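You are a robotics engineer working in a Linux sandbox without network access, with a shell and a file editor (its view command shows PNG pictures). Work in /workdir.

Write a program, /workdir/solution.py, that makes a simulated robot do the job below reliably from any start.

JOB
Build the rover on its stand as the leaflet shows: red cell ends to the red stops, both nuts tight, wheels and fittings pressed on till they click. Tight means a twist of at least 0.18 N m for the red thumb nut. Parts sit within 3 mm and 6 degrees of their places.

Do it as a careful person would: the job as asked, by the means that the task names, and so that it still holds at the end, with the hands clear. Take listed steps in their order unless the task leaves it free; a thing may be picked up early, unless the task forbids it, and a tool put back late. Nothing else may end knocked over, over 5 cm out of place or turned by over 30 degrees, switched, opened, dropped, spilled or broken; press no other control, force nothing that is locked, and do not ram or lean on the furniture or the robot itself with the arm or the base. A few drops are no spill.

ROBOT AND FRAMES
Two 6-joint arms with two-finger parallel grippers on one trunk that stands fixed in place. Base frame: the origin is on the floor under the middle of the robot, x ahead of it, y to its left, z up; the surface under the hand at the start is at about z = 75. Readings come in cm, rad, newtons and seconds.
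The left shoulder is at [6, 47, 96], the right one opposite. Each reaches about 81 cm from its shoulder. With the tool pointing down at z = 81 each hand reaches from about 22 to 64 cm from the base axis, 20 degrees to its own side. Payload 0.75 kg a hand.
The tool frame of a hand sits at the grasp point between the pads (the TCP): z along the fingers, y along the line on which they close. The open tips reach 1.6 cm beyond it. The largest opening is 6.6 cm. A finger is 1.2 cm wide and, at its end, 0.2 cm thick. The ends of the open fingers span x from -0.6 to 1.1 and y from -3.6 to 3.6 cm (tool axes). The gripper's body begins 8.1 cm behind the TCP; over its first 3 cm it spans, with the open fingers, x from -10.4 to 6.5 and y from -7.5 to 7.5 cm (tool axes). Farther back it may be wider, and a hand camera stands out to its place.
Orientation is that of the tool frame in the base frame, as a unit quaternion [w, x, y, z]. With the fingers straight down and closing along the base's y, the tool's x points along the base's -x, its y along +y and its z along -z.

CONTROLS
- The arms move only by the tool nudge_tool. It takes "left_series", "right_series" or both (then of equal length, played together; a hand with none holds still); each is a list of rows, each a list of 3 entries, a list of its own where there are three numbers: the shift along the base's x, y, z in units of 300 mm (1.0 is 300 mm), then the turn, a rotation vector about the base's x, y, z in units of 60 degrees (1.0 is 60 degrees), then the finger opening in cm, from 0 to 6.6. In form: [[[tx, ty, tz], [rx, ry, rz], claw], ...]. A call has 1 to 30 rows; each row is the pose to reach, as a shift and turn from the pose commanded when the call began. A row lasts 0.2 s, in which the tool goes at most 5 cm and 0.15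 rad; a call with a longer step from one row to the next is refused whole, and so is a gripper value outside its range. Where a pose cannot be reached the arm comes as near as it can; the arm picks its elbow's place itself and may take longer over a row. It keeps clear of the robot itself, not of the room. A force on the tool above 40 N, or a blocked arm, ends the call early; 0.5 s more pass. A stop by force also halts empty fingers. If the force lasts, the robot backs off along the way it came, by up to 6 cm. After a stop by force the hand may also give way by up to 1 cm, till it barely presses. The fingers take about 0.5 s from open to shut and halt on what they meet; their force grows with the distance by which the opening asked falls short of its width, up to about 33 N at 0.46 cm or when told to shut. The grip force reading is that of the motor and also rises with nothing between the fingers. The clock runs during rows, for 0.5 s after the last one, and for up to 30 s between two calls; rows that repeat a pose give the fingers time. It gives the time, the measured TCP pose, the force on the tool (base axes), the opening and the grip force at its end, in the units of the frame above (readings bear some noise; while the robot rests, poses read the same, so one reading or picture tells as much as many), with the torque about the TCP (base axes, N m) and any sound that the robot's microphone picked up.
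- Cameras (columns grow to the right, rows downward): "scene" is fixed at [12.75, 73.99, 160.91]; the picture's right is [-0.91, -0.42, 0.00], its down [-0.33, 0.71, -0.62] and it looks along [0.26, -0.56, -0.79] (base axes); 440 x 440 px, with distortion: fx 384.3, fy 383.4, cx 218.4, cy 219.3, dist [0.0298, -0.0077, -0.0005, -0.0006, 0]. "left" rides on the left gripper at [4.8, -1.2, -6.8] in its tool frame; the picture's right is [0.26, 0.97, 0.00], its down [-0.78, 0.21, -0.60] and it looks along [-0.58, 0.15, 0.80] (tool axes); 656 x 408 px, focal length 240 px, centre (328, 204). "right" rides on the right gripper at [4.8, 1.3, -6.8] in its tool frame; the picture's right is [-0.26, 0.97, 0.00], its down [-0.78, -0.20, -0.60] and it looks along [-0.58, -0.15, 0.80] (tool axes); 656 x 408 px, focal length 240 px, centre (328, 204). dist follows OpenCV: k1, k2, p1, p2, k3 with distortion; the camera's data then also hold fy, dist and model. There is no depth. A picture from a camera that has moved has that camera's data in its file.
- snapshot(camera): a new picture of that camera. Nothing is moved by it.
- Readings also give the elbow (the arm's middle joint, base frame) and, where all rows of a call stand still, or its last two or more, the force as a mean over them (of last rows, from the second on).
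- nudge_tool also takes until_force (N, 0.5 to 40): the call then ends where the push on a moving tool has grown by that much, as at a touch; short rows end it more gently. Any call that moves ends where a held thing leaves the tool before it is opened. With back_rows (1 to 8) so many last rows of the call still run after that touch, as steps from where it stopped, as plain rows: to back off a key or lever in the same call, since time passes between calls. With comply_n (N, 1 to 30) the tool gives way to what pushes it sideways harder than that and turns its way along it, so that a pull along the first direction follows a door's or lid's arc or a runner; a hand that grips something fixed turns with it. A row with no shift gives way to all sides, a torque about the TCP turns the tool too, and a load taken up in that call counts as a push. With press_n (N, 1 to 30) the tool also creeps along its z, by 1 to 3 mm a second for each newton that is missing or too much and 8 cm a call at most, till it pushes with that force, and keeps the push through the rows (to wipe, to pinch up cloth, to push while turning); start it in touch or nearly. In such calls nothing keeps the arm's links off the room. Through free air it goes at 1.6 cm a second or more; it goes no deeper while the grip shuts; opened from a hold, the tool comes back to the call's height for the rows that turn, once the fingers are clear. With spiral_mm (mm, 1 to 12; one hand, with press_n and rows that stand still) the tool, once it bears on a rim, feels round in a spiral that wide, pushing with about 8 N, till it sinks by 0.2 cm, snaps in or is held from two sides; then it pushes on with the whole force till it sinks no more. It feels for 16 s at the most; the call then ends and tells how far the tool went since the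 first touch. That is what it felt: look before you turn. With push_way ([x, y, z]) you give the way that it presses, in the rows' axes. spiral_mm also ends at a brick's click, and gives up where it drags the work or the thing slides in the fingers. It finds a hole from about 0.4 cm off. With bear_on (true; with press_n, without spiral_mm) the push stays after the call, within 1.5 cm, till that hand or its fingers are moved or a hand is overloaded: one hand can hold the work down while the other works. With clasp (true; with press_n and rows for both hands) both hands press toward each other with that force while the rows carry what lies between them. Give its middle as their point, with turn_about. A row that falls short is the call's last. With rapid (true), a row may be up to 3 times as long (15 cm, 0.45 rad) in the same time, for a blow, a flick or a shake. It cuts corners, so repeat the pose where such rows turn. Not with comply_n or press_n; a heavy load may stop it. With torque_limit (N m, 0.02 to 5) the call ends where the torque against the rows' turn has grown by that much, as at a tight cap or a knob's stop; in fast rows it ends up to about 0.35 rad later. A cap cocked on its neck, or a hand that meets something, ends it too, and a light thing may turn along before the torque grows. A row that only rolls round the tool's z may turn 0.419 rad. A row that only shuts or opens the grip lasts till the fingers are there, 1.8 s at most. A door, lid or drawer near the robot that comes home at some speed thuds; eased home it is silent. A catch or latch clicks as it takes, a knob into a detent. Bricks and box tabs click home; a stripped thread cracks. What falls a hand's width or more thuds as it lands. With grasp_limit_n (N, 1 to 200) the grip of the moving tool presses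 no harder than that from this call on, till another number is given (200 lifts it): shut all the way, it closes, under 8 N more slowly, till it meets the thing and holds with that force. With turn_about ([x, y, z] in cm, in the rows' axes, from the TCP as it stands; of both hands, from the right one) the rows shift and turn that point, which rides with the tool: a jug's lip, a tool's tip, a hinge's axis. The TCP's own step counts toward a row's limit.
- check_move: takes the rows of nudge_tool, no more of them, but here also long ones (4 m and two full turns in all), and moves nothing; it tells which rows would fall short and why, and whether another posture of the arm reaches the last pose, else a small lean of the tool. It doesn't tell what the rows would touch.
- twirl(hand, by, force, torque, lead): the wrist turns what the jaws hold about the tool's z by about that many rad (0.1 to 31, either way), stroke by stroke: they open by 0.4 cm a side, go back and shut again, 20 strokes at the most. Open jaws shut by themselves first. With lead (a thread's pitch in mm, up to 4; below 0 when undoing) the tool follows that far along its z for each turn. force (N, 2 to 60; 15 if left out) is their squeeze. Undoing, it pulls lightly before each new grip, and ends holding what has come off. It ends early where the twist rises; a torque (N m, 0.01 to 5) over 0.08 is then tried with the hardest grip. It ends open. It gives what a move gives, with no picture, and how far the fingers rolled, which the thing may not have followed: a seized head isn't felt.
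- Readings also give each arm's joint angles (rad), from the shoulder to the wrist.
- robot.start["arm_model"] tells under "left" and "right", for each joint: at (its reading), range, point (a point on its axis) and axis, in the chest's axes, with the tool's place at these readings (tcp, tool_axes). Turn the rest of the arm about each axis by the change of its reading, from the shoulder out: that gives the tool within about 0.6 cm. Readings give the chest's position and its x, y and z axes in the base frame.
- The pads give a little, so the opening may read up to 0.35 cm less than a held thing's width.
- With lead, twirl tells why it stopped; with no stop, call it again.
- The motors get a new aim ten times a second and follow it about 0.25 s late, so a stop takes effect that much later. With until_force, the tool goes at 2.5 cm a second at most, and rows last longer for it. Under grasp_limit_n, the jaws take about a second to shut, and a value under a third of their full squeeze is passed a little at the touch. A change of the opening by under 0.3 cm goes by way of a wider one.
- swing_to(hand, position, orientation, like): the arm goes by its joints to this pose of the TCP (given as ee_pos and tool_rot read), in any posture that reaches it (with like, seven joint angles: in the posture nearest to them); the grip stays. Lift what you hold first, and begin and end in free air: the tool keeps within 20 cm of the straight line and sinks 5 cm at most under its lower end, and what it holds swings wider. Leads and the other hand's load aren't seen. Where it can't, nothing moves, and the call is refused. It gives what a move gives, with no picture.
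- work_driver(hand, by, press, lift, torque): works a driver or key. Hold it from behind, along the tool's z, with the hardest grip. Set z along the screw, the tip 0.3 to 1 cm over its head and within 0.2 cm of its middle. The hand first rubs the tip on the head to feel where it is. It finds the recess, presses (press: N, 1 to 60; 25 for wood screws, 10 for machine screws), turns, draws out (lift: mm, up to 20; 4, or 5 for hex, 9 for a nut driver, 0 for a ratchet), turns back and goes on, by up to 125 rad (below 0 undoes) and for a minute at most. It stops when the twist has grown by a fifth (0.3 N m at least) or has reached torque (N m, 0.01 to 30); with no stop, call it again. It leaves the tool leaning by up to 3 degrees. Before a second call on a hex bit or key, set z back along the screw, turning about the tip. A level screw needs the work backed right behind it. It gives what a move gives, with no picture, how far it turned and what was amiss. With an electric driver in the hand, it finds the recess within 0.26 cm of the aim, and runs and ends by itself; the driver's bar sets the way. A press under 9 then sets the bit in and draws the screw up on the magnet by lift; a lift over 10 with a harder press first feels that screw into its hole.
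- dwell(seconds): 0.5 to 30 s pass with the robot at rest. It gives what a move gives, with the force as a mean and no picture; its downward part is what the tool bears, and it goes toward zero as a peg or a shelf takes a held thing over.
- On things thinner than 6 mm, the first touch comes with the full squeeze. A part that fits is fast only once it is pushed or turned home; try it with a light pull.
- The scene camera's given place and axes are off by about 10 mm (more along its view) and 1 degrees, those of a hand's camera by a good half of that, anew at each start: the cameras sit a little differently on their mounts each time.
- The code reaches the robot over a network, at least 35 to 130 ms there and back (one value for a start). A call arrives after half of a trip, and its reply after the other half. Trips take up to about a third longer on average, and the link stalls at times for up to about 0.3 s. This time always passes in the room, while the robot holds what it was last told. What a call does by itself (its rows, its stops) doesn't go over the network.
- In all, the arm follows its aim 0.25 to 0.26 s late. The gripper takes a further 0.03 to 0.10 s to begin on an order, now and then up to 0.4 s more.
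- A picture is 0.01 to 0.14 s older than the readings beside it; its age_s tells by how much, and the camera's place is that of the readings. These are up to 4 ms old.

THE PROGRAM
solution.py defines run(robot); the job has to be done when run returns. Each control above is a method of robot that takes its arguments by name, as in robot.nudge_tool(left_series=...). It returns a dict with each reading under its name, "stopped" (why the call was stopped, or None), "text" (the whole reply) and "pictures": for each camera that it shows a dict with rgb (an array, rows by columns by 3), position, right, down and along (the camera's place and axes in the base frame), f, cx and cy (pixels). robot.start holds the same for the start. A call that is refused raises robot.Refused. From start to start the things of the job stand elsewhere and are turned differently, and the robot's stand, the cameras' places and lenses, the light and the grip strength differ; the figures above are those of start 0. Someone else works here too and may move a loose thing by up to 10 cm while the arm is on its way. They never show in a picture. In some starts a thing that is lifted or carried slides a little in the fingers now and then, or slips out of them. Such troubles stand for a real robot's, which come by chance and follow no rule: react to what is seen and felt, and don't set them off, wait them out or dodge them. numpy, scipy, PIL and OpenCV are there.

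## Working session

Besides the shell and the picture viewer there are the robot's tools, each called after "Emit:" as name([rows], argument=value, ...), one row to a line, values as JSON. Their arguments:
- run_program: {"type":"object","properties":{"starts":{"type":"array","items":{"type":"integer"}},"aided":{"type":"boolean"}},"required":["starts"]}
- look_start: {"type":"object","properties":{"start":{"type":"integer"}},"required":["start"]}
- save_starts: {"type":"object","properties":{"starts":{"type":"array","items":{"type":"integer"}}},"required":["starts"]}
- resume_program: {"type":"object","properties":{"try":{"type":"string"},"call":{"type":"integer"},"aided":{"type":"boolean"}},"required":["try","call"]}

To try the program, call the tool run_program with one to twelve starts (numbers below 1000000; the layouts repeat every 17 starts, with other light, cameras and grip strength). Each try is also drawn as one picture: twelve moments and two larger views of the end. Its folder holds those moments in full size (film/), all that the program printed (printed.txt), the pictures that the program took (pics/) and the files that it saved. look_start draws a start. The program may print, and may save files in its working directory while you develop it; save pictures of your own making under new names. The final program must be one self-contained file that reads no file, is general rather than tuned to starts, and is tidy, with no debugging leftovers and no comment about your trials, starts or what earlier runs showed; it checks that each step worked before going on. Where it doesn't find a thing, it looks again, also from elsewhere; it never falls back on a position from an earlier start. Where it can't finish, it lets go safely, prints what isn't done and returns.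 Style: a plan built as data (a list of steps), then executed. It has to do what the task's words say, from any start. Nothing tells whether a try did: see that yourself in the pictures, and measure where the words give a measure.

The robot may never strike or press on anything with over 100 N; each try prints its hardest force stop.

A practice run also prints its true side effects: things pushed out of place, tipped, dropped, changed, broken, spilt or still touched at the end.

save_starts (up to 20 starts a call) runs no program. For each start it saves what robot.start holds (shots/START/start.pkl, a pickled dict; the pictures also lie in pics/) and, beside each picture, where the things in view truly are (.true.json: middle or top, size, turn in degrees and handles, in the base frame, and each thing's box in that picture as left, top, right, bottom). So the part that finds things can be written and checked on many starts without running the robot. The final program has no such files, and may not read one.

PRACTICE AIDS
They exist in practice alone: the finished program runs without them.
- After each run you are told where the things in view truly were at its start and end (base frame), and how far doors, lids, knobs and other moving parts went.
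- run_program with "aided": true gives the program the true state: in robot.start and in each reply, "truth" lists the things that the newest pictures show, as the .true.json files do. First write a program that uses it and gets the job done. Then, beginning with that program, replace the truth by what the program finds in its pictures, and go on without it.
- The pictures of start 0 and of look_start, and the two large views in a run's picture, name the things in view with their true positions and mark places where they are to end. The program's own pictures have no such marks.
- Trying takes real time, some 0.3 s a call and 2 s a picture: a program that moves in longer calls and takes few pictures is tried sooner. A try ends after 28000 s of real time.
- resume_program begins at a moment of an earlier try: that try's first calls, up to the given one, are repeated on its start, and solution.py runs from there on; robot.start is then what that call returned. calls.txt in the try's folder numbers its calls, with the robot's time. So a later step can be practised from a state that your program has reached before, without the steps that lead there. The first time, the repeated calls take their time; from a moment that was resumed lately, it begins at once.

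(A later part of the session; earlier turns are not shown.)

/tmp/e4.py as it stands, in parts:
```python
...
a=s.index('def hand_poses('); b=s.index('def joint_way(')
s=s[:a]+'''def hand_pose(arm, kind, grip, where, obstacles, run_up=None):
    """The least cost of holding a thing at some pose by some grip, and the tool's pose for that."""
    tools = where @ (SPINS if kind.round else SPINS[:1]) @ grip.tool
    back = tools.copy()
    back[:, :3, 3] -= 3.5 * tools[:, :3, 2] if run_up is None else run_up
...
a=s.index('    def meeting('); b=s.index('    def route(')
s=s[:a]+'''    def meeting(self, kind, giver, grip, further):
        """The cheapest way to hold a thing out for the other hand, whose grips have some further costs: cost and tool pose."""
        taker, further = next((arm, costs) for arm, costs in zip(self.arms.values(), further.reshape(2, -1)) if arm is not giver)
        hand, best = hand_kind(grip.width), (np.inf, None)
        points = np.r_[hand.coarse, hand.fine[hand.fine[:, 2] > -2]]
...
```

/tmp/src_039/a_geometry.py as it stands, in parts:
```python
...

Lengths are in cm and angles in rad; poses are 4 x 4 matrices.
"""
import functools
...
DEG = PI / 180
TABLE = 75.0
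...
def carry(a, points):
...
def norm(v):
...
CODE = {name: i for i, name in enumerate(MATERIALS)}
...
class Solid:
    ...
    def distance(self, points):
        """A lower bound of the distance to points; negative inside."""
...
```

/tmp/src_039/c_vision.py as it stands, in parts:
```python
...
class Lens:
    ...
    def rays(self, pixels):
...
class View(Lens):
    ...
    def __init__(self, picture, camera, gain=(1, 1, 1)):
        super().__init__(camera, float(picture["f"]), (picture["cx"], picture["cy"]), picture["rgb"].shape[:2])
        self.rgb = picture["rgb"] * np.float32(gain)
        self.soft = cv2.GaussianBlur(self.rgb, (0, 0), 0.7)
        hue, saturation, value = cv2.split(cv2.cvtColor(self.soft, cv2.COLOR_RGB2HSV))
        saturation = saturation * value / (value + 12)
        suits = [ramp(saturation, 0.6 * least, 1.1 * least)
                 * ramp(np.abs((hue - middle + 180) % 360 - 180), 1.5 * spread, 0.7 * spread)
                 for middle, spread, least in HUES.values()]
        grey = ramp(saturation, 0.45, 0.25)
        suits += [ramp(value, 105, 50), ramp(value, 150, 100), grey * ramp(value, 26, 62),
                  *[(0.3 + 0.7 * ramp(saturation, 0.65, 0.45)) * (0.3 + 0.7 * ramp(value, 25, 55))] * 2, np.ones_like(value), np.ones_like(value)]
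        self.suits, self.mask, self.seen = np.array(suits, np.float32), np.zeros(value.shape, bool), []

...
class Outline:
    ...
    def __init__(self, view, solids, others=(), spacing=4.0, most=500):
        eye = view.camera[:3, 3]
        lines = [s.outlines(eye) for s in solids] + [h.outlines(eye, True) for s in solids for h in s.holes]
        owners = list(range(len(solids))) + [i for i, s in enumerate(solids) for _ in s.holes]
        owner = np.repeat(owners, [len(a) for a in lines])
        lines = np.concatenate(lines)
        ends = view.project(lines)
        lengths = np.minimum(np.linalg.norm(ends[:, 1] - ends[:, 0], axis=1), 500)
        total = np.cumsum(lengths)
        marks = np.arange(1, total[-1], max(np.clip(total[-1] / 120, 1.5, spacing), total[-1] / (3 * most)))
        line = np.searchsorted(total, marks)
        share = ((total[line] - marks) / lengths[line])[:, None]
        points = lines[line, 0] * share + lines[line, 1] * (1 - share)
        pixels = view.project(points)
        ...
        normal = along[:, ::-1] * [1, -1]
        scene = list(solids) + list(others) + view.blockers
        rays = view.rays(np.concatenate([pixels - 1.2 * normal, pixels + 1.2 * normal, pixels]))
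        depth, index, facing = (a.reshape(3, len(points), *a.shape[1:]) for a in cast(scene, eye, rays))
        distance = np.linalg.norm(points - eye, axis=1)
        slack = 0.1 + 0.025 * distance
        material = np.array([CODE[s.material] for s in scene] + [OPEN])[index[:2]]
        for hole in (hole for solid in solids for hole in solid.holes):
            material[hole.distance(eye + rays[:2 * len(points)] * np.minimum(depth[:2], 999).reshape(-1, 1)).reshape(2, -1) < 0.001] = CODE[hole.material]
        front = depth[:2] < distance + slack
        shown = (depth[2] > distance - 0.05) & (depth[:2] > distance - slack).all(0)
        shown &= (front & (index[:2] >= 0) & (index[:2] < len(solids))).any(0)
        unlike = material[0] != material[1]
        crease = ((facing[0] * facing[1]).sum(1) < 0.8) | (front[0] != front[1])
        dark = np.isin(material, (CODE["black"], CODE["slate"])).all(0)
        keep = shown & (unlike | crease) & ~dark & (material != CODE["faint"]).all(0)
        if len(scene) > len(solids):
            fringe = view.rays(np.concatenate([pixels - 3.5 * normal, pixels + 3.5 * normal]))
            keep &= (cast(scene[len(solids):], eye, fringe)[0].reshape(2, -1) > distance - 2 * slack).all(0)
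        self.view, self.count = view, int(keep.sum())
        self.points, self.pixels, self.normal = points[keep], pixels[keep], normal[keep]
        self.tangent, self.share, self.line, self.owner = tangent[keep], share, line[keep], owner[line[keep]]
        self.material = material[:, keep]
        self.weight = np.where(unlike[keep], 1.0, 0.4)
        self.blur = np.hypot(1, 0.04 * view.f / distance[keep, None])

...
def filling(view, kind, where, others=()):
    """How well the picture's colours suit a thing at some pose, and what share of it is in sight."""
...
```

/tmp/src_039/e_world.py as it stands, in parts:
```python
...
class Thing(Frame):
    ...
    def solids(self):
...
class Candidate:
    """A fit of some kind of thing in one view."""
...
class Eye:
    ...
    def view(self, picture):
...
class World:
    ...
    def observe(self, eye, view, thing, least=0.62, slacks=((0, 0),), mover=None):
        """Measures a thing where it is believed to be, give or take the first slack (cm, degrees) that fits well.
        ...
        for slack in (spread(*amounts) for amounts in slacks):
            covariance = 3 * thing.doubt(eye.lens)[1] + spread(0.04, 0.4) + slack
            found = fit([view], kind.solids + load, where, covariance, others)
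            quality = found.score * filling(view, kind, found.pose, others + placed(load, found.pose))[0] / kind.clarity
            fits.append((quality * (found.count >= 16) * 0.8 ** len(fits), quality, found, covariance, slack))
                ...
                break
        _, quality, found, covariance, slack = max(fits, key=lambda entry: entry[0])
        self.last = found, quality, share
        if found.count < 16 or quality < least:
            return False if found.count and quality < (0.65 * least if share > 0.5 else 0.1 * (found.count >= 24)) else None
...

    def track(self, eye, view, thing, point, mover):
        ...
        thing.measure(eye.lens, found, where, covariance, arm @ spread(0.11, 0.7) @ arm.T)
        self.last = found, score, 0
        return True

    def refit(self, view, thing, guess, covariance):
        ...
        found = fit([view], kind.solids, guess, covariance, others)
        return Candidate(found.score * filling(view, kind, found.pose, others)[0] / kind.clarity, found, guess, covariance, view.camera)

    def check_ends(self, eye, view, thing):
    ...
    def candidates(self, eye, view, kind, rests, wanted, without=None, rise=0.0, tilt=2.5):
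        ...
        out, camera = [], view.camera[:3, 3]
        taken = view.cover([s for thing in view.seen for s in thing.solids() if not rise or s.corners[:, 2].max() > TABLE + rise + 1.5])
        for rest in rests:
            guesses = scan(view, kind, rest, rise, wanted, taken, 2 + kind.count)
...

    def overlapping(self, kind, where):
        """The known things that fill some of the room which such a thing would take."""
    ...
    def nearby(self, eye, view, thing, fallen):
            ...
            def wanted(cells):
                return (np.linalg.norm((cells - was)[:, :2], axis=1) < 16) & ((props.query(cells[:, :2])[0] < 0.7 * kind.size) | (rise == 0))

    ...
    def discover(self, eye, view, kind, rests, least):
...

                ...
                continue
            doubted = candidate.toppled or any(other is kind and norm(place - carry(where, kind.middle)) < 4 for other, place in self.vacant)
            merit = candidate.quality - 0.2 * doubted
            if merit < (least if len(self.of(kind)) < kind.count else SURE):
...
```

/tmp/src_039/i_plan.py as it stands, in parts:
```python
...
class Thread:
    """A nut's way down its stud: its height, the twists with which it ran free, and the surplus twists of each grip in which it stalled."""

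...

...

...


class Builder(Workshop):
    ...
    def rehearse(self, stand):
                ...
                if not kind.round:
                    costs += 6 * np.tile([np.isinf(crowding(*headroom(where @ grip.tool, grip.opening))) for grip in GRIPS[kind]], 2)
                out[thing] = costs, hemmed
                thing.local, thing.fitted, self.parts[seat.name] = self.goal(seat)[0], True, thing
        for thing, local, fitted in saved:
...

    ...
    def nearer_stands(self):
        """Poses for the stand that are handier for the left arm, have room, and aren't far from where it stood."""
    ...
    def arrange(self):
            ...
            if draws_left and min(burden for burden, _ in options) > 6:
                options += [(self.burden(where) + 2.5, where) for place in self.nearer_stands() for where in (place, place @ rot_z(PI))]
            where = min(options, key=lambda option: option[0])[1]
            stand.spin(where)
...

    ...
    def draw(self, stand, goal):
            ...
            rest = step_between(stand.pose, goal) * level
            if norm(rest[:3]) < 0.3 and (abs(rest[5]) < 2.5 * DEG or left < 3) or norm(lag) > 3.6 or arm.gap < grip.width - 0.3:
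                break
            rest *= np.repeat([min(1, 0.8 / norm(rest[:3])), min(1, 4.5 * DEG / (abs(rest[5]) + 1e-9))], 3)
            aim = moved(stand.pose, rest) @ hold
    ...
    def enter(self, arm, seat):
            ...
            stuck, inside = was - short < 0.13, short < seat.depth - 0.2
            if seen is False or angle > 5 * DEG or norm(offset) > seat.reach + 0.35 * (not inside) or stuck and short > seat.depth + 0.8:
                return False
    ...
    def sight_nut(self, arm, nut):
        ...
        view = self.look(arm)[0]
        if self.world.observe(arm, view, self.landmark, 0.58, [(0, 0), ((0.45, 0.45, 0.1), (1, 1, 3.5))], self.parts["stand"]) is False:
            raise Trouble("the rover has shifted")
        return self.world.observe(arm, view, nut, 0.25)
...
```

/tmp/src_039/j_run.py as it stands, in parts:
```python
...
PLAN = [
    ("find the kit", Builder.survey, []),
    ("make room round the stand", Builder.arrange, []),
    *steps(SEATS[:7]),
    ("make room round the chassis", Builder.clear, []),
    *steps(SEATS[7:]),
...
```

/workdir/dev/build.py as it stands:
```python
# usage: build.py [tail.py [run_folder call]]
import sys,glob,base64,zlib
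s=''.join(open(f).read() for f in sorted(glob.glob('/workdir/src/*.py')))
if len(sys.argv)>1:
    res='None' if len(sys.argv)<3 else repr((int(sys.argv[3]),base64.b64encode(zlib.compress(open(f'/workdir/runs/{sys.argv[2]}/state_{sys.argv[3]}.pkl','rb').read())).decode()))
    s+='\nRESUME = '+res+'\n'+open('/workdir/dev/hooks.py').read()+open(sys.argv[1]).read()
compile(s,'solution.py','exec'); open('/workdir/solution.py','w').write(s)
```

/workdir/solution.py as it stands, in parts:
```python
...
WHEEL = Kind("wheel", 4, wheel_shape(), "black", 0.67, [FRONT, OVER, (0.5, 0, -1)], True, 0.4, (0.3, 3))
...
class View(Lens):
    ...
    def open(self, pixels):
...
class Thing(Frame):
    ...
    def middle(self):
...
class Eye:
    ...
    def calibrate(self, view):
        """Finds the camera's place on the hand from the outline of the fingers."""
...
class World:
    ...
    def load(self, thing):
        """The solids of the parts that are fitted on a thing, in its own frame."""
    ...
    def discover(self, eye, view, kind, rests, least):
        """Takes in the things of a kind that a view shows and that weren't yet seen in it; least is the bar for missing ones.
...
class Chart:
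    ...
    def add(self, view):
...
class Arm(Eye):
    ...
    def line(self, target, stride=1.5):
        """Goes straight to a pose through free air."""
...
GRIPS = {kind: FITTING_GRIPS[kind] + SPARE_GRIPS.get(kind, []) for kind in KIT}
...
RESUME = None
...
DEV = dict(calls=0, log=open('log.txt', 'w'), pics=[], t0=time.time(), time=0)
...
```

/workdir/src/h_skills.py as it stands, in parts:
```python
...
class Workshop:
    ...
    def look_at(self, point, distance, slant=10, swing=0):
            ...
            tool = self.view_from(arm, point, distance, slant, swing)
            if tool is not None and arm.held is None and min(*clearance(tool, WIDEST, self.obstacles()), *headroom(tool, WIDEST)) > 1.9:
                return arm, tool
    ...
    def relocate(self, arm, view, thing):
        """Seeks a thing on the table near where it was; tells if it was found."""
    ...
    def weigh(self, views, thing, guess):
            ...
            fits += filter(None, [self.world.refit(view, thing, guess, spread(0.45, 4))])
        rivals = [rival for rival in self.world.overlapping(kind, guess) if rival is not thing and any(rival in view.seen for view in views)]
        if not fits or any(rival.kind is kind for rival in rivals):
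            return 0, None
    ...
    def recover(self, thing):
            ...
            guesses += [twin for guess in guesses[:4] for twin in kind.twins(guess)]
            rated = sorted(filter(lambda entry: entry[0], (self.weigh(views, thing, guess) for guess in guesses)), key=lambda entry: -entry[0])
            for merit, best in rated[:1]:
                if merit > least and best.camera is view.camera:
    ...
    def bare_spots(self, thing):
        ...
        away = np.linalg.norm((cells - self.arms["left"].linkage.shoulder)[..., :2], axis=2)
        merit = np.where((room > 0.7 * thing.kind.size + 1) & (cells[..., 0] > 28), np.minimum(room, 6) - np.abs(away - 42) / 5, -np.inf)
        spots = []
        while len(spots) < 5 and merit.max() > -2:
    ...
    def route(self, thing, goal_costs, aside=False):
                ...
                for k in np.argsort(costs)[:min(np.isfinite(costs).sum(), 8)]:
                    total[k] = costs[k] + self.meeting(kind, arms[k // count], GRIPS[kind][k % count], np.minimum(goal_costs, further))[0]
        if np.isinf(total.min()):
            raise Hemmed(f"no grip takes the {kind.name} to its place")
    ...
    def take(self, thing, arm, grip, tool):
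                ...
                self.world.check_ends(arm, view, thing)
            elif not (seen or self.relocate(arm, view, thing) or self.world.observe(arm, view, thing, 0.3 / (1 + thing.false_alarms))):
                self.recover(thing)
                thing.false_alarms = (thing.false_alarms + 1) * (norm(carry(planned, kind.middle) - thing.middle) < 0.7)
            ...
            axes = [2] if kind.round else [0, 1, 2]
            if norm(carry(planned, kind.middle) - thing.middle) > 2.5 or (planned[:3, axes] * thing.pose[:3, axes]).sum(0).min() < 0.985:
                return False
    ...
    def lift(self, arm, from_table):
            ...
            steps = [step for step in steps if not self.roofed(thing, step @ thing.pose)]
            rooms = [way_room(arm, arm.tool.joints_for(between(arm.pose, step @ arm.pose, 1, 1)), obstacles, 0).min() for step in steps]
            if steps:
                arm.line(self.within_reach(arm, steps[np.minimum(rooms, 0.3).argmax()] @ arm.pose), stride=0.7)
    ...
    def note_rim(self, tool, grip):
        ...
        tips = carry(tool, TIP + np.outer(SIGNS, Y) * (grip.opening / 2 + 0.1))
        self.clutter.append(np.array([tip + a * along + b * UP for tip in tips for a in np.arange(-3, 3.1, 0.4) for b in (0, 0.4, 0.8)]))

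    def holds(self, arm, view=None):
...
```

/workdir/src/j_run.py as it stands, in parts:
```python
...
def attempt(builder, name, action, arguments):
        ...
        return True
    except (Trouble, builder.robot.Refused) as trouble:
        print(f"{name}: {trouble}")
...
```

```bash
cd /workdir; cp -r src /tmp/src_pre_final; python dev/build.py; cp solution.py /tmp/clean_before.py
awk 'length>135{print FILENAME": "FNR": "length}' src/*.py
python - <<'E'
import ast,collections,re
s=open('/workdir/solution.py').read()
t=ast.parse(s)
words=collections.Counter(re.findall(r'[A-Za-z_]\w*',re.sub(r'""".*?"""|#.*','',s,flags=0)))
defs=set()
for n in ast.walk(t):
    if isinstance(n,(ast.FunctionDef,ast.ClassDef)): defs.add(n.name)
    if isinstance(n,ast.Name) and isinstance(n.ctx,ast.Store): defs.add(n.id)
print('once:',[d for d in defs if words[d]<2])
st={n.attr for n in ast.walk(t) if isinstance(n,ast.Attribute) and isinstance(n.ctx,ast.Store)}
ld={n.attr for n in ast.walk(t) if isinstance(n,ast.Attribute) and isinstance(n.ctx,ast.Load)}
print('attr stored never loaded',st-ld)
for f in ast.walk(t):
    if isinstance(f,ast.FunctionDef):
        S={n.id for n in ast.walk(f) if isinstance(n,ast.Name) and isinstance(n.ctx,ast.Store)}|{a.arg for a in f.args.args}
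        L={n.id for n in ast.walk(f) if isinstance(n,ast.Name) and isinstance(n.ctx,ast.Load)}
        u=S-L-{'_','self'}
        if u: print(f.name,f.lineno,u)
E
grep -n -i -E "truth|open\(|pickle|debug|trial|start [0-9]|TODO|imwrite" solution.py; cat dev/hooks.py | head -80
```

```text
src/c_vision.py: 41: 146
src/c_vision.py: 120: 154
src/e_world.py: 353: 136
src/e_world.py: 366: 136
src/e_world.py: 408: 141
src/e_world.py: 445: 141
src/h_skills.py: 143: 136
src/h_skills.py: 182: 141
src/h_skills.py: 206: 143
src/h_skills.py: 241: 137
src/h_skills.py: 305: 138
src/h_skills.py: 333: 137
src/h_skills.py: 382: 136
src/h_skills.py: 418: 137
src/i_plan.py: 46: 140
src/i_plan.py: 147: 136
src/i_plan.py: 161: 138
src/i_plan.py: 264: 137
src/i_plan.py: 338: 136
once: []
attr stored never loaded {'last', 'owner', 'share'}
467:    def open(self, pixels):
716:        edges = np.where(view.open(pixels), view.edges[(int(kind.size > 5), way, *view.spot(pixels))], 0.4)
718:        return edges.mean(1) * np.where(view.open(colour), suits, 0.6).mean(1)
1288:        seen = view.open(pixels) & (offsets @ view.camera[:3, 2] > 3)


# ================= development hooks =================
import pickle, sys, os, time, traceback, base64, zlib
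np.set_printoptions(precision=2, suppress=True, linewidth=200)
DEV = dict(calls=0, log=open('log.txt', 'w'), pics=[], t0=time.time(), time=0)
def say(*a):
    print('[%d %.0fs]' % (DEV['calls'], DEV['time']), *a, file=DEV['log'], flush=True)
class Spy:
    def __init__(s, r): s.r = r; s.start = r.start; s.Refused = r.Refused
    def __getattr__(s, k):
        def call(**kw):
            out = getattr(s.r, k)(**kw); DEV['calls'] += 1; DEV['time'] = out.get('time_s', DEV['time']); DEV['reply'] = out
            extra = [l for l in out['text'].splitlines() if not l.startswith(('time_s', 'left_', 'right_', 'chest', 'left joints allow', 'right joints allow', 'Picture', 'picture'))][:4] if k != 'snapshot' or out.get('heard') else []
            if out.get('stopped') or extra: say('   !', k, out.get('stopped'), extra)
            with open('replies.pkl', 'ab') as f: pickle.dump((DEV['calls'], k, kw, {a: b for a, b in out.items() if a != 'pictures'}), f)
            return out
        return call
def wrap_method(cls, name, after):
    old = getattr(cls, name)
    def new(self, *a, **k):
        out = old(self, *a, **k); after(self, out, *a, **k); return out
    setattr(cls, name, new)
_obs = World.observe
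def observe(self, eye, view, thing, *a, **k):
    before = inv(eye.pose) @ thing.pose; self.last = None; out = _obs(self, eye, view, thing, *a, **k)
    if self.last is not None:
        d = step_between(before, inv(eye.pose) @ thing.pose); f, q, share = self.last
        DEV['pics'].append((DEV['calls'], thing.kind.name, out, inv(view.camera) @ f.pose, eye.side))
        if not DEV.get('quiet'): say('  see', thing.kind.name, out, 'q%.2f sh%.2f n%d' % (q, share, f.count), 'd', d[:3], (d[3:] / DEG).round(1))
    return out
World.observe = observe
_track = World.track
def track(self, eye, view, thing, point, mover):
    before = inv(eye.pose) @ thing.pose; p = carry(inv(thing.pose), point); self.last = None; out = _track(self, eye, view, thing, point, mover)
    say('  track', out, *(('s%.2f n%d' % (self.last[1], self.last[0].count), 'raw', thing.pose[:3, :3].T @ (carry(self.last[0].pose, p) - point), 'd', thing.pose[:3, :3].T @ (carry(thing.pose, p) - point)) if out else ()))
    return out
World.track = track
def _snap(self, view):
    with open('views.pkl', 'ab') as f: pickle.dump((DEV['calls'], self.side, cv2.imencode('.png', view.rgb.clip(0, 255).astype(np.uint8))[1], view.camera, self.pose, self.gap), f)
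wrap_method(Arm, 'snapshot', _snap)
wrap_method(Arm, 'jaws', lambda s, o, *a, **k: say('  jaws', s.side, a, 'gap', s.gap))
def _settle(s, o, target, tol, along=None, point=TIP): say('  settled', s.miss(target, point), (step_between(s.pose, target)[3:] / DEG).round(1), 'F', s.force)
wrap_method(Arm, 'settle', _settle)
wrap_method(Workshop, 'route', lambda s, o, t, *g: say('route', t.kind.name, t.middle, o[0].side, 'grip', GRIPS[t.kind].index(o[1]), 'lean %.0f' % np.degrees(np.arccos(-o[2][2, 2])), 'relay', o[3] if o[3] is None or o[3] is MID_AIR else o[3][:3, 3]))
wrap_method(Workshop, 'relocate', lambda s, o, a, v, t, *k: say('relocate', t.kind.name, o, t.middle))
wrap_method(Workshop, 'weigh', lambda s, o, v, t, g: o[0] > 0.45 and say('  weigh', len(v), t.kind.name, '%.2f' % o[0], carry(o[1].found.pose, t.kind.middle), 'x', o[1].found.pose[:3, 0], 'z', o[1].found.pose[:3, 2]))
wrap_method(Workshop, 'recover', lambda s, o, t: say('recovered', t.kind.name, t.middle, 'z', t.pose[:3, 2]))
class Pickler(pickle.Pickler):
    def persistent_id(s, o):
        if isinstance(o, Kind): return ('kind', o.name)
        if isinstance(o, Grip): return ('grip', [(k.name, G.index(o)) for k, G in GRIPS.items() if o in G][0])
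        if isinstance(o, (Spy, View)): return ('robot' if isinstance(o, Spy) else 'none', 0)
        if isinstance(o, type) and globals().get(o.__name__) is o and o.__module__ == Kind.__module__: return ('class', o.__name__)
class Unpickler(pickle.Unpickler):
    def persistent_load(s, p):
        kinds = {k.name: k for k in [*globals().values(), hand_kind(0.7)] if isinstance(k, Kind)}
        return {'kind': lambda: kinds[p[1]], 'grip': lambda: GRIPS[kinds[p[1][0]]][p[1][1]], 'robot': lambda: DEV.get('robot'), 'none': lambda: None, 'class': lambda: globals()[p[1]]}[p[0]]()
def save_state(b, tag=''):
    b.world.last = None
    with open('state_%d.pkl' % DEV['calls'], 'wb') as f: Pickler(f).dump(b)
    say('STATE', tag, 'rss %d MB' % (__import__('resource').getrusage(0).ru_maxrss / 1024))
def begin(robot):
    DEV['robot'] = Spy(robot)
    if RESUME is None: return Builder(DEV['robot'])
    import io
    DEV['calls'] = RESUME[0]
    b = Unpickler(io.BytesIO(zlib.decompress(base64.b64decode(RESUME[1])))).load()
    for a in b.arms.values(): a.adrift = getattr(a, 'adrift', True)
    for t in b.world.things: t.sought = getattr(t, 'sought', False)
    b.shunned = {k: v if len(v) == 2 * len(GRIPS[k]) else np.zeros(2 * len(GRIPS[k])) for k, v in b.shunned.items()}
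    return b
def finish():
    pickle.dump(DEV['pics'], open('fits.pkl', 'wb')); say('END real %.0fs' % (time.time() - DEV['t0']))
def things(b):
    say('things', '; '.join('%s %.1f %s' % (t.kind.name, t.credit, t.middle.round(1)) for t in b.world.things))
def rel(b, seat, thing):
    where, way = b.goal(seat); now = nearest_spin(thing.pose, where) if thing.kind.round else thing.pose
    base = b.parts[seat.base].pose; d = step_between(inv(base) @ where, inv(base) @ now)
    return 'off seat %s %s' % (base[:3, :3].T @ (thing.middle - carry(where, thing.kind.middle)), (d[3:] / DEG).round(1))
```

```bash
cd /workdir; python - <<'E'
import re,ast,glob
def sub(f,a,b):
    s=open('src/'+f).read(); assert s.count(a)==1,(f,a,s.count(a)); open('src/'+f,'w').write(s.replace(a,b))
def whole(): return ast.dump(ast.parse(''.join(open(f).read() for f in sorted(glob.glob('src/*.py')))))
sub('e_world.py',"        self.last = found, quality, share\n","")
sub('e_world.py',"        self.last = found, score, 0\n","")
sub('c_vision.py',"""        owners = list(range(len(solids))) + [i for i, s in enumerate(solids) for _ in s.holes]
        owner = np.repeat(owners, [len(a) for a in lines])
""","")
sub('c_vision.py',"""        self.tangent, self.share, self.line, self.owner = tangent[keep], share, line[keep], owner[line[keep]]
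        self.material = material[:, keep]
""","""        self.tangent, self.material = tangent[keep], material[:, keep]
""")
sub('j_run.py',"except (Trouble, builder.robot.Refused) as trouble:","except (Trouble, builder.robot.Refused, ValueError) as trouble:")
before=whole()
sub('c_vision.py',"* 2, np.ones_like(value), np.ones_like(value)]","* 2,\n                  np.ones_like(value), np.ones_like(value)]")
sub('c_vision.py',"""            material[hole.distance(eye + rays[:2 * len(points)] * np.minimum(depth[:2], 999).reshape(-1, 1)).reshape(2, -1) < 0.001] = CODE[hole.material]
""","""            material[hole.distance(eye + rays[:2 * len(points)] * np.minimum(depth[:2], 999).reshape(-1, 1))
                     .reshape(2, -1) < 0.001] = CODE[hole.material]
""")
sub('e_world.py',"return Candidate(found.score * filling(view, kind, found.pose, others)[0] / kind.clarity, found, guess, covariance, view.camera)",
 "return Candidate(found.score * filling(view, kind, found.pose, others)[0] / kind.clarity,\n                         found, guess, covariance, view.camera)")
sub('e_world.py',"for s in thing.solids() if not rise or s.corners[:, 2].max() > TABLE + rise + 1.5])",
 "for s in thing.solids()\n                            if not rise or s.corners[:, 2].max() > TABLE + rise + 1.5])")
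sub('e_world.py',"return (np.linalg.norm((cells - was)[:, :2], axis=1) < 16) & ((props","return (np.linalg.norm((cells - was)[:, :2], axis=1) < 16) \\\n                    & ((props")
sub('e_world.py',"norm(place - carry(where, kind.middle)) < 4 for other, place in self.vacant)","norm(place - carry(where, kind.middle)) < 4\n                                               for other, place in self.vacant)")
sub('h_skills.py',"if tool is not None and arm.held is None and min(*clearance","if tool is not None and arm.held is None \\\n                    and min(*clearance")
sub('h_skills.py',"self.world.overlapping(kind, guess) if rival is not thing and any","self.world.overlapping(kind, guess)\n                  if rival is not thing and any")
sub('h_skills.py',"for guess in guesses)), key=lambda entry: -entry[0])","for guess in guesses)),\n                           key=lambda entry: -entry[0])")
sub('h_skills.py',"(cells[..., 0] > 28), np.minimum(room, 6)","(cells[..., 0] > 28),\n                         np.minimum(room, 6)")
sub('h_skills.py',"GRIPS[kind][k % count], np.minimum(goal_costs, further))[0]","GRIPS[kind][k % count],\n                                                       np.minimum(goal_costs, further))[0]")
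sub('h_skills.py',"self.relocate(arm, view, thing) or self.world.observe(arm, view, thing, 0.3 / (1","self.relocate(arm, view, thing)\n                      or self.world.observe(arm, view, thing, 0.3 / (1")
sub('h_skills.py',"obstacles, 0).min() for step in steps]","obstacles, 0).min()\n                     for step in steps]")
sub('h_skills.py',"for tip in tips for a in np.arange(-3, 3.1, 0.4) for b","for tip in tips\n                                      for a in np.arange(-3, 3.1, 0.4) for b")
sub('i_plan.py',"for grip in GRIPS[kind]], 2)\n                out","\n                                          for grip in GRIPS[kind]], 2)\n                out")
sub('i_plan.py',"grip.opening))) \n","grip.opening)))\n")
sub('i_plan.py',"for place in self.nearer_stands() for where in (place","for place in self.nearer_stands()\n                            for where in (place")
sub('i_plan.py',"(abs(rest[5]) < 2.5 * DEG or left < 3) or norm(lag)","(abs(rest[5]) < 2.5 * DEG or left < 3) \\\n                    or norm(lag)")
sub('i_plan.py',"0.35 * (not inside) or stuck and","0.35 * (not inside) \\\n                    or stuck and")
sub('i_plan.py',"(1, 1, 3.5))], self.parts[\"stand\"]) is False","(1, 1, 3.5))],\n                              self.parts[\"stand\"]) is False")
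assert whole()==before
sub('i_plan.py','''"""A nut's way down its stud: its height, the twists with which it ran free, and the surplus twists of each grip in which it stalled."""''',
 '''"""A nut's way down its stud: its height, the twists with which it ran free, and the surplus twists of each stall."""''')
sub('a_geometry.py','''Lengths are in cm and angles in rad; poses are 4 x 4 matrices.
''','''The parts are found by fitting their outlines to the pictures, and one Kalman filter keeps track of the parts,
the arms and the cameras. PLAN, at the end, lists the steps; each is checked, and tried anew after trouble.
Lengths are in cm and angles in rad; poses are 4 x 4 matrices.
''')
h=open('dev/hooks.py').read()
h=h.replace("if out else ()))\n    return out\nWorld.track","if out and self.last else ()))\n    return out\nWorld.track")
open('dev/hooks.py','w').write(h)
E
awk 'length>135{print FILENAME": "FNR": "length}' src/*.py; grep -n "\.line\b" src/*.py | grep -v "\.line(" ; grep -n "\.share\|\.owner" src/*.py
python dev/build.py; diff /tmp/clean_before.py solution.py | head -150; cat dev/stub.py | head -60
```

```text
src/h_skills.py: 339: 137
src/i_plan.py: 163: 138
2a3,4
> The parts are found by fitting their outlines to the pictures, and one Kalman filter keeps track of the parts,
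> the arms and the cameras. PLAN, at the end, lists the steps; each is checked, and tried anew after trouble.
441c443,444
<                   *[(0.3 + 0.7 * ramp(saturation, 0.65, 0.45)) * (0.3 + 0.7 * ramp(value, 25, 55))] * 2, np.ones_like(value), np.ones_like(value)]
---
>                   *[(0.3 + 0.7 * ramp(saturation, 0.65, 0.45)) * (0.3 + 0.7 * ramp(value, 25, 55))] * 2,
>                   np.ones_like(value), np.ones_like(value)]
497,498d499
<         owners = list(range(len(solids))) + [i for i, s in enumerate(solids) for _ in s.holes]
<         owner = np.repeat(owners, [len(a) for a in lines])
520c521,522
<             material[hole.distance(eye + rays[:2 * len(points)] * np.minimum(depth[:2], 999).reshape(-1, 1)).reshape(2, -1) < 0.001] = CODE[hole.material]
---
>             material[hole.distance(eye + rays[:2 * len(points)] * np.minimum(depth[:2], 999).reshape(-1, 1))
>                      .reshape(2, -1) < 0.001] = CODE[hole.material]
533,534c535
<         self.tangent, self.share, self.line, self.owner = tangent[keep], share, line[keep], owner[line[keep]]
<         self.material = material[:, keep]
---
>         self.tangent, self.material = tangent[keep], material[:, keep]
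1130d1130
<         self.last = found, quality, share
1156d1155
<         self.last = found, score, 0
1166c1165,1166
<         return Candidate(found.score * filling(view, kind, found.pose, others)[0] / kind.clarity, found, guess, covariance, view.camera)
---
>         return Candidate(found.score * filling(view, kind, found.pose, others)[0] / kind.clarity,
>                          found, guess, covariance, view.camera)
1179c1179,1180
<         taken = view.cover([s for thing in view.seen for s in thing.solids() if not rise or s.corners[:, 2].max() > TABLE + rise + 1.5])
---
>         taken = view.cover([s for thing in view.seen for s in thing.solids()
>                             if not rise or s.corners[:, 2].max() > TABLE + rise + 1.5])
1221c1222,1223
<                 return (np.linalg.norm((cells - was)[:, :2], axis=1) < 16) & ((props.query(cells[:, :2])[0] < 0.7 * kind.size) | (rise == 0))
---
>                 return (np.linalg.norm((cells - was)[:, :2], axis=1) < 16) \
>                     & ((props.query(cells[:, :2])[0] < 0.7 * kind.size) | (rise == 0))
1258c1260,1261
<             doubted = candidate.toppled or any(other is kind and norm(place - carry(where, kind.middle)) < 4 for other, place in self.vacant)
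---
>             doubted = candidate.toppled or any(other is kind and norm(place - carry(where, kind.middle)) < 4
>                                                for other, place in self.vacant)
1779c1782,1783
<             if tool is not None and arm.held is None and min(*clearance(tool, WIDEST, self.obstacles()), *headroom(tool, WIDEST)) > 1.9:
---
>             if tool is not None and arm.held is None \
>                     and min(*clearance(tool, WIDEST, self.obstacles()), *headroom(tool, WIDEST)) > 1.9:
1818c1822,1823
<         rivals = [rival for rival in self.world.overlapping(kind, guess) if rival is not thing and any(rival in view.seen for view in views)]
---
>         rivals = [rival for rival in self.world.overlapping(kind, guess)
>                   if rival is not thing and any(rival in view.seen for view in views)]
1842c1847,1848
<             rated = sorted(filter(lambda entry: entry[0], (self.weigh(views, thing, guess) for guess in guesses)), key=lambda entry: -entry[0])
---
>             rated = sorted(filter(lambda entry: entry[0], (self.weigh(views, thing, guess) for guess in guesses)),
>                            key=lambda entry: -entry[0])
1877c1883,1884
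<         merit = np.where((room > 0.7 * thing.kind.size + 1) & (cells[..., 0] > 28), np.minimum(room, 6) - np.abs(away - 42) / 5, -np.inf)
---
>         merit = np.where((room > 0.7 * thing.kind.size + 1) & (cells[..., 0] > 28),
>                          np.minimum(room, 6) - np.abs(away - 42) / 5, -np.inf)
1941c1948,1949
<                     total[k] = costs[k] + self.meeting(kind, arms[k // count], GRIPS[kind][k % count], np.minimum(goal_costs, further))[0]
---
>                     total[k] = costs[k] + self.meeting(kind, arms[k // count], GRIPS[kind][k % count],
>                                                        np.minimum(goal_costs, further))[0]
1964c1972,1973
<             elif not (seen or self.relocate(arm, view, thing) or self.world.observe(arm, view, thing, 0.3 / (1 + thing.false_alarms))):
---
>             elif not (seen or self.relocate(arm, view, thing)
>                       or self.world.observe(arm, view, thing, 0.3 / (1 + thing.false_alarms))):
2018c2027,2028
<             rooms = [way_room(arm, arm.tool.joints_for(between(arm.pose, step @ arm.pose, 1, 1)), obstacles, 0).min() for step in steps]
---
>             rooms = [way_room(arm, arm.tool.joints_for(between(arm.pose, step @ arm.pose, 1, 1)), obstacles, 0).min()
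>                      for step in steps]
2054c2064,2065
<         self.clutter.append(np.array([tip + a * along + b * UP for tip in tips for a in np.arange(-3, 3.1, 0.4) for b in (0, 0.4, 0.8)]))
---
>         self.clutter.append(np.array([tip + a * along + b * UP for tip in tips
>                                       for a in np.arange(-3, 3.1, 0.4) for b in (0, 0.4, 0.8)]))
2255c2266
<     """A nut's way down its stud: its height, the twists with which it ran free, and the surplus twists of each grip in which it stalled."""
---
>     """A nut's way down its stud: its height, the twists with which it ran free, and the surplus twists of each stall."""
2315c2326,2327
<                     costs += 6 * np.tile([np.isinf(crowding(*headroom(where @ grip.tool, grip.opening))) for grip in GRIPS[kind]], 2)
---
>                     costs += 6 * np.tile([np.isinf(crowding(*headroom(where @ grip.tool, grip.opening)))
>                                           for grip in GRIPS[kind]], 2)
2356c2368,2369
<                 options += [(self.burden(where) + 2.5, where) for place in self.nearer_stands() for where in (place, place @ rot_z(PI))]
---
>                 options += [(self.burden(where) + 2.5, where) for place in self.nearer_stands()
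>                             for where in (place, place @ rot_z(PI))]
2383c2396,2397
<             if norm(rest[:3]) < 0.3 and (abs(rest[5]) < 2.5 * DEG or left < 3) or norm(lag) > 3.6 or arm.gap < grip.width - 0.3:
---
>             if norm(rest[:3]) < 0.3 and (abs(rest[5]) < 2.5 * DEG or left < 3) \
>                     or norm(lag) > 3.6 or arm.gap < grip.width - 0.3:
2473c2487,2488
<             if seen is False or angle > 5 * DEG or norm(offset) > seat.reach + 0.35 * (not inside) or stuck and short > seat.depth + 0.8:
---
>             if seen is False or angle > 5 * DEG or norm(offset) > seat.reach + 0.35 * (not inside) \
>                     or stuck and short > seat.depth + 0.8:
2547c2562,2563
<         if self.world.observe(arm, view, self.landmark, 0.58, [(0, 0), ((0.45, 0.45, 0.1), (1, 1, 3.5))], self.parts["stand"]) is False:
---
>         if self.world.observe(arm, view, self.landmark, 0.58, [(0, 0), ((0.45, 0.45, 0.1), (1, 1, 3.5))],
>                               self.parts["stand"]) is False:
2747c2763
<     except (Trouble, builder.robot.Refused) as trouble:
---
>     except (Trouble, builder.robot.Refused, ValueError) as trouble:
# kinematic stand-in with perfect sight, for catching slips in the code and the planning
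import runpy,sys,os,pickle,numpy as np,time
D='/tmp/stub'+sys.argv[1]*sys.argv[1].isdigit(); os.makedirs(D,exist_ok=True); os.chdir(D)
G={'__name__':'sol'}; exec(compile(open('/workdir/solution.py').read(),'solution.py','exec'),G); globals().update({k:v for k,v in G.items() if k[:2]!='__'})
class Robot:
    class Refused(Exception): pass
    def __init__(s,n):
        s.start=pickle.load(open(f'/workdir/shots/{n}/start.pkl','rb')); s.r={k:v for k,v in s.start.items()}; s.r['text']=''; s.r['stopped']=None; s.n=0; s.rows=0; s.pics=0
        s.T={k:Linkage(k).tool(np.delete(s.r[k+'_joint angles'],2)) for k in ('left','right')}
    def nudge_tool(s,**kw):
        for side in s.T:
            rows=kw.get(side+'_series')
            if not rows: continue
            assert len(rows)<=30; last=s.T[side]
            for p,w,c in rows:
                T=moved(s.T[side],np.r_[np.array(p)*30,np.array(w)*PI/3]); d=step_between(last,T); assert norm(d[:3])<=5 and (norm(d[3:])<=.15 or norm(d[:3])<1e-6 and norm(d[3:])<.419),d; last=T
            s.T[side]=T; q=Linkage(side).joints(T); s.r[side+'_joint angles']=list(np.insert(q,2,0)); s.r[side+'_ee_pos']=list(T[:3,3])
            s.r[side+'_finger_gap']=c if c>0 else s.width
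            s.r['time_s']+=len(rows)*.2+.6
        return dict(s.r)
    def snapshot(s,camera): s.pics+=1; return dict(s.r)
    def __getattr__(s,k): return lambda **kw: dict(s.r)
Arm.PLAY=Arm.PLAY_PER_CM=np.zeros(6); Arm.SAG=np.zeros(6); Arm.STIFFNESS=np.ones(6)*1e9
class V: pass
_e=exposure; G['exposure']=lambda v,*a:(0,0,0) if isinstance(v,V) else _e(v,*a); Workshop.linked=lambda s:True
def snap(s): s.robot.snapshot(camera=s.side); return V()
Arm.snapshot=snap; Eye.calibrate=lambda s,v:1; World.observe=World.track=lambda *a,**k:True; World.check_ends=lambda *a:None; World.discover=lambda *a:None
_take=Workshop.take
def take(s,thing,arm,grip,tool): R.width=grip.width-.1; return _take(s,thing,arm,grip,tool)
Workshop.take=take
_roll=Builder.roll; twist=[0]
def roll(s,arm,axis,hold,a,b,push=None):
    _roll(s,arm,axis,hold,a,b,push); twist[0]+=(a-b) if push else 0; arm.torque=np.array([0,0,.3 if twist[0]>37 else .05])
Builder.roll=roll
_screw=Builder.screw
def screw(s,*a): twist[0]=0; return _screw(s,*a)
Builder.screw=screw
_bear=Builder.press_home
def ph(s,arm,seat,aside): arm.heard+=' snap'; return _bear(s,arm,seat,aside)
Builder.press_home=ph; Chart.add=lambda *a:None; Eye.aim=lambda *a:None
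def survey(s):
    import glob
    F=sorted(glob.glob(f'/workdir/runs/*_start{n}/state_*.pkl'),key=lambda f:(-int(f.split('/')[3][:3]),int(f.split('_')[-1][:-4])))
    if n>33:
        old=Unpickler(open([f for f in F if not f.endswith('_0.pkl')][0],'rb')).load(); s.world.chart=old.world.chart
        L=[(t.kind.name,t.pose,t.credit) for t in old.world.things]
        for k in s.arms: s.arms[k].tool.offsets=old.arms[k].tool.offsets; s.arms[k].tool.adjust(np.zeros(12))
    else: s.world.chart.__dict__.update(pickle.load(open(f'/workdir/dev/sv/chart{n}.pkl','rb'))); L=pickle.load(open(f'/workdir/dev/sv/sv{n}.pkl','rb'))[0]
    for name,where,credit in L:
        k=[k for k in KIT if k.name==name][0]; t=Thing(s.world.filter,k); t.local=where; t.credit=credit; s.world.things.append(t)
    for k in KIT:
        for t in sorted(s.world.of(k),key=lambda t:-t.credit)[k.count:]: s.world.things.remove(t)
PLAN[0]=(PLAN[0][0],survey,[])
PLAN[:]=[(a,getattr(Builder,f.__name__,f) if f is not survey else f,c) for a,f,c in PLAN]
for n in map(int,sys.argv[1:]):
    R=Robot(n if n<34 else 17+n%17); t=time.time(); G['run'](R); print(n,'sim %.0fs pics %d cpu %.0fs'%(R.r['time_s'],R.pics,time.time()-t))
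```

```bash
cd /workdir; python - <<'E'
def sub(f,a,b):
    s=open('src/'+f).read(); assert s.count(a)==1,(f,a,s.count(a)); open('src/'+f,'w').write(s.replace(a,b))
sub('h_skills.py',"> 2.5 or (planned[:3, axes]","> 2.5 \\\n                    or (planned[:3, axes]")
sub('i_plan.py',"np.repeat([min(1, 0.8 / norm(rest[:3])), min","np.repeat([min(1, 0.8 / norm(rest[:3])), min") 
E
sed -n 163p src/i_plan.py
python dev/build.py dev/t1.py; (timeout 200 python dev/stub.py 38 2>&1 | tail -5; tail -2 /tmp/stub38/log.txt)
python dev/build.py; cat > /tmp/cmp.py <<'E'
import pickle,sys,numpy as np,glob
out=[]
for f in ('/tmp/clean_before.py','/workdir/solution.py'):
    G={'__name__':'s'}; exec(compile(open(f).read(),f,'exec'),G)
    st=pickle.load(open(sorted(glob.glob('/workdir/shots/*/start.pkl'))[0],'rb'))
    class R: start=st; Refused=KeyError
    b=G['Builder'](R); a=b.arms['left']; v=a.view(st['pictures']['left']); sc=a.calibrate(v)
    for k in G['KIT'][:6]: b.world.discover(a,v,k,[0],0.76)
    out.append((sc,[(t.kind.name,t.middle.round(5).tolist()) for t in b.world.things]))
print(out[0]==out[1],out[1])
E
timeout 120 python /tmp/cmp.py
```

```text
            if hemmed > 2.5 and thing.kind in (SMALL if "chassis" not in self.parts else SMALL + (WHEEL,)) and self.resting_places(thing):
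BUILT
38 sim 1109s pics 213 cpu 86s
[787 1104s]   misfit -0.00 0.00 0.0 off seat [-0.  0. -0.] [-0. -0.  0.]
[789 1109s] END real 86s
True (np.float64(0.9178927368656928), [('stand', [53.74335, 14.85622, 76.79695]), ('motor', [43.35102, -8.40762, 76.74579]), ('motor', [48.88446, -8.50339, 76.66386])])
```

```bash
cd /workdir; python - <<'E'
def sub(f,a,b):
    s=open('src/'+f).read(); assert s.count(a)==1,(f,a,s.count(a)); open('src/'+f,'w').write(s.replace(a,b))
sub('i_plan.py',"SMALL + (WHEEL,)) and self.resting_places","SMALL + (WHEEL,)) \\\n                    and self.resting_places")
E
python dev/build.py; timeout 120 python /tmp/cmp.py; cp solution.py /tmp/final_040.py; cp -r src /tmp/src_040; wc solution.py; grep -c "DEV\|pickle\|RESUME" solution.py; head -20 solution.py; tail -48 solution.py; md5sum solution.py
```

```text
True (np.float64(0.9178927368656928), [('stand', [53.74335, 14.85622, 76.79695]), ('motor', [43.35102, -8.40762, 76.74579]), ('motor', [48.88446, -8.50339, 76.66386])])
  2783  18110 147313 solution.py
0
"""Builds the toy rover on its stand with two arms and their hand cameras.

The parts are found by fitting their outlines to the pictures, and one Kalman filter keeps track of the parts,
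the arms and the cameras. PLAN, at the end, lists the steps; each is checked, and tried anew after trouble.
Lengths are in cm and angles in rad; poses are 4 x 4 matrices.
"""
import functools
import itertools

import cv2
import numpy as np
from scipy.spatial import ConvexHull, cKDTree
from scipy.spatial.transform import Rotation

cv2.setNumThreads(1)
PI = np.pi
DEG = PI / 180
TABLE = 75.0
UP = np.array([0, 0, 1.0])
AREA = (20, 80), (-50, 92)

# ---------------------------------------------------------------- the plan

def steps(seats):
    """The steps that fit some parts: what each is called, what does it, and with what."""
    out = []
    for seat in seats:
        out.append((f"fit the {seat.name}", Builder.mount, [seat]))
        if seat.hold == "screws":
            out.append((f"tighten the {seat.name}", Builder.screw, [seat]))
    return out


PLAN = [
    ("find the kit", Builder.survey, []),
    ("make room round the stand", Builder.arrange, []),
    *steps(SEATS[:7]),
    ("make room round the chassis", Builder.clear, []),
    *steps(SEATS[7:]),
    ("look the rover over", Builder.inspect, []),
]
ATTEMPTS = 8


def attempt(builder, name, action, arguments):
    """Does something; tells if it went without trouble."""
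    try:
        action(builder, *arguments)
        return True
    except (Trouble, builder.robot.Refused, ValueError) as trouble:
        print(f"{name}: {trouble}")
        return False


def carry_out(builder, step):
    """Does a step, regrouping and trying anew after trouble; tells if it is done."""
    for number in range(ATTEMPTS):
        if attempt(builder, *step):
            return True
        any(attempt(builder, "regroup", Builder.regroup, [number > 0]) for _ in range(3))
    return False


def run(robot):
    builder = Builder(robot)
    left = list(itertools.dropwhile(functools.partial(carry_out, builder), PLAN))
    carry_out(builder, ("park the hands", Builder.park, []))
    print("not done: " + ", ".join(name for name, _, _ in left) if left else "the rover is built")
a8b143a2da71143de42f85f63a096113  solution.py
```

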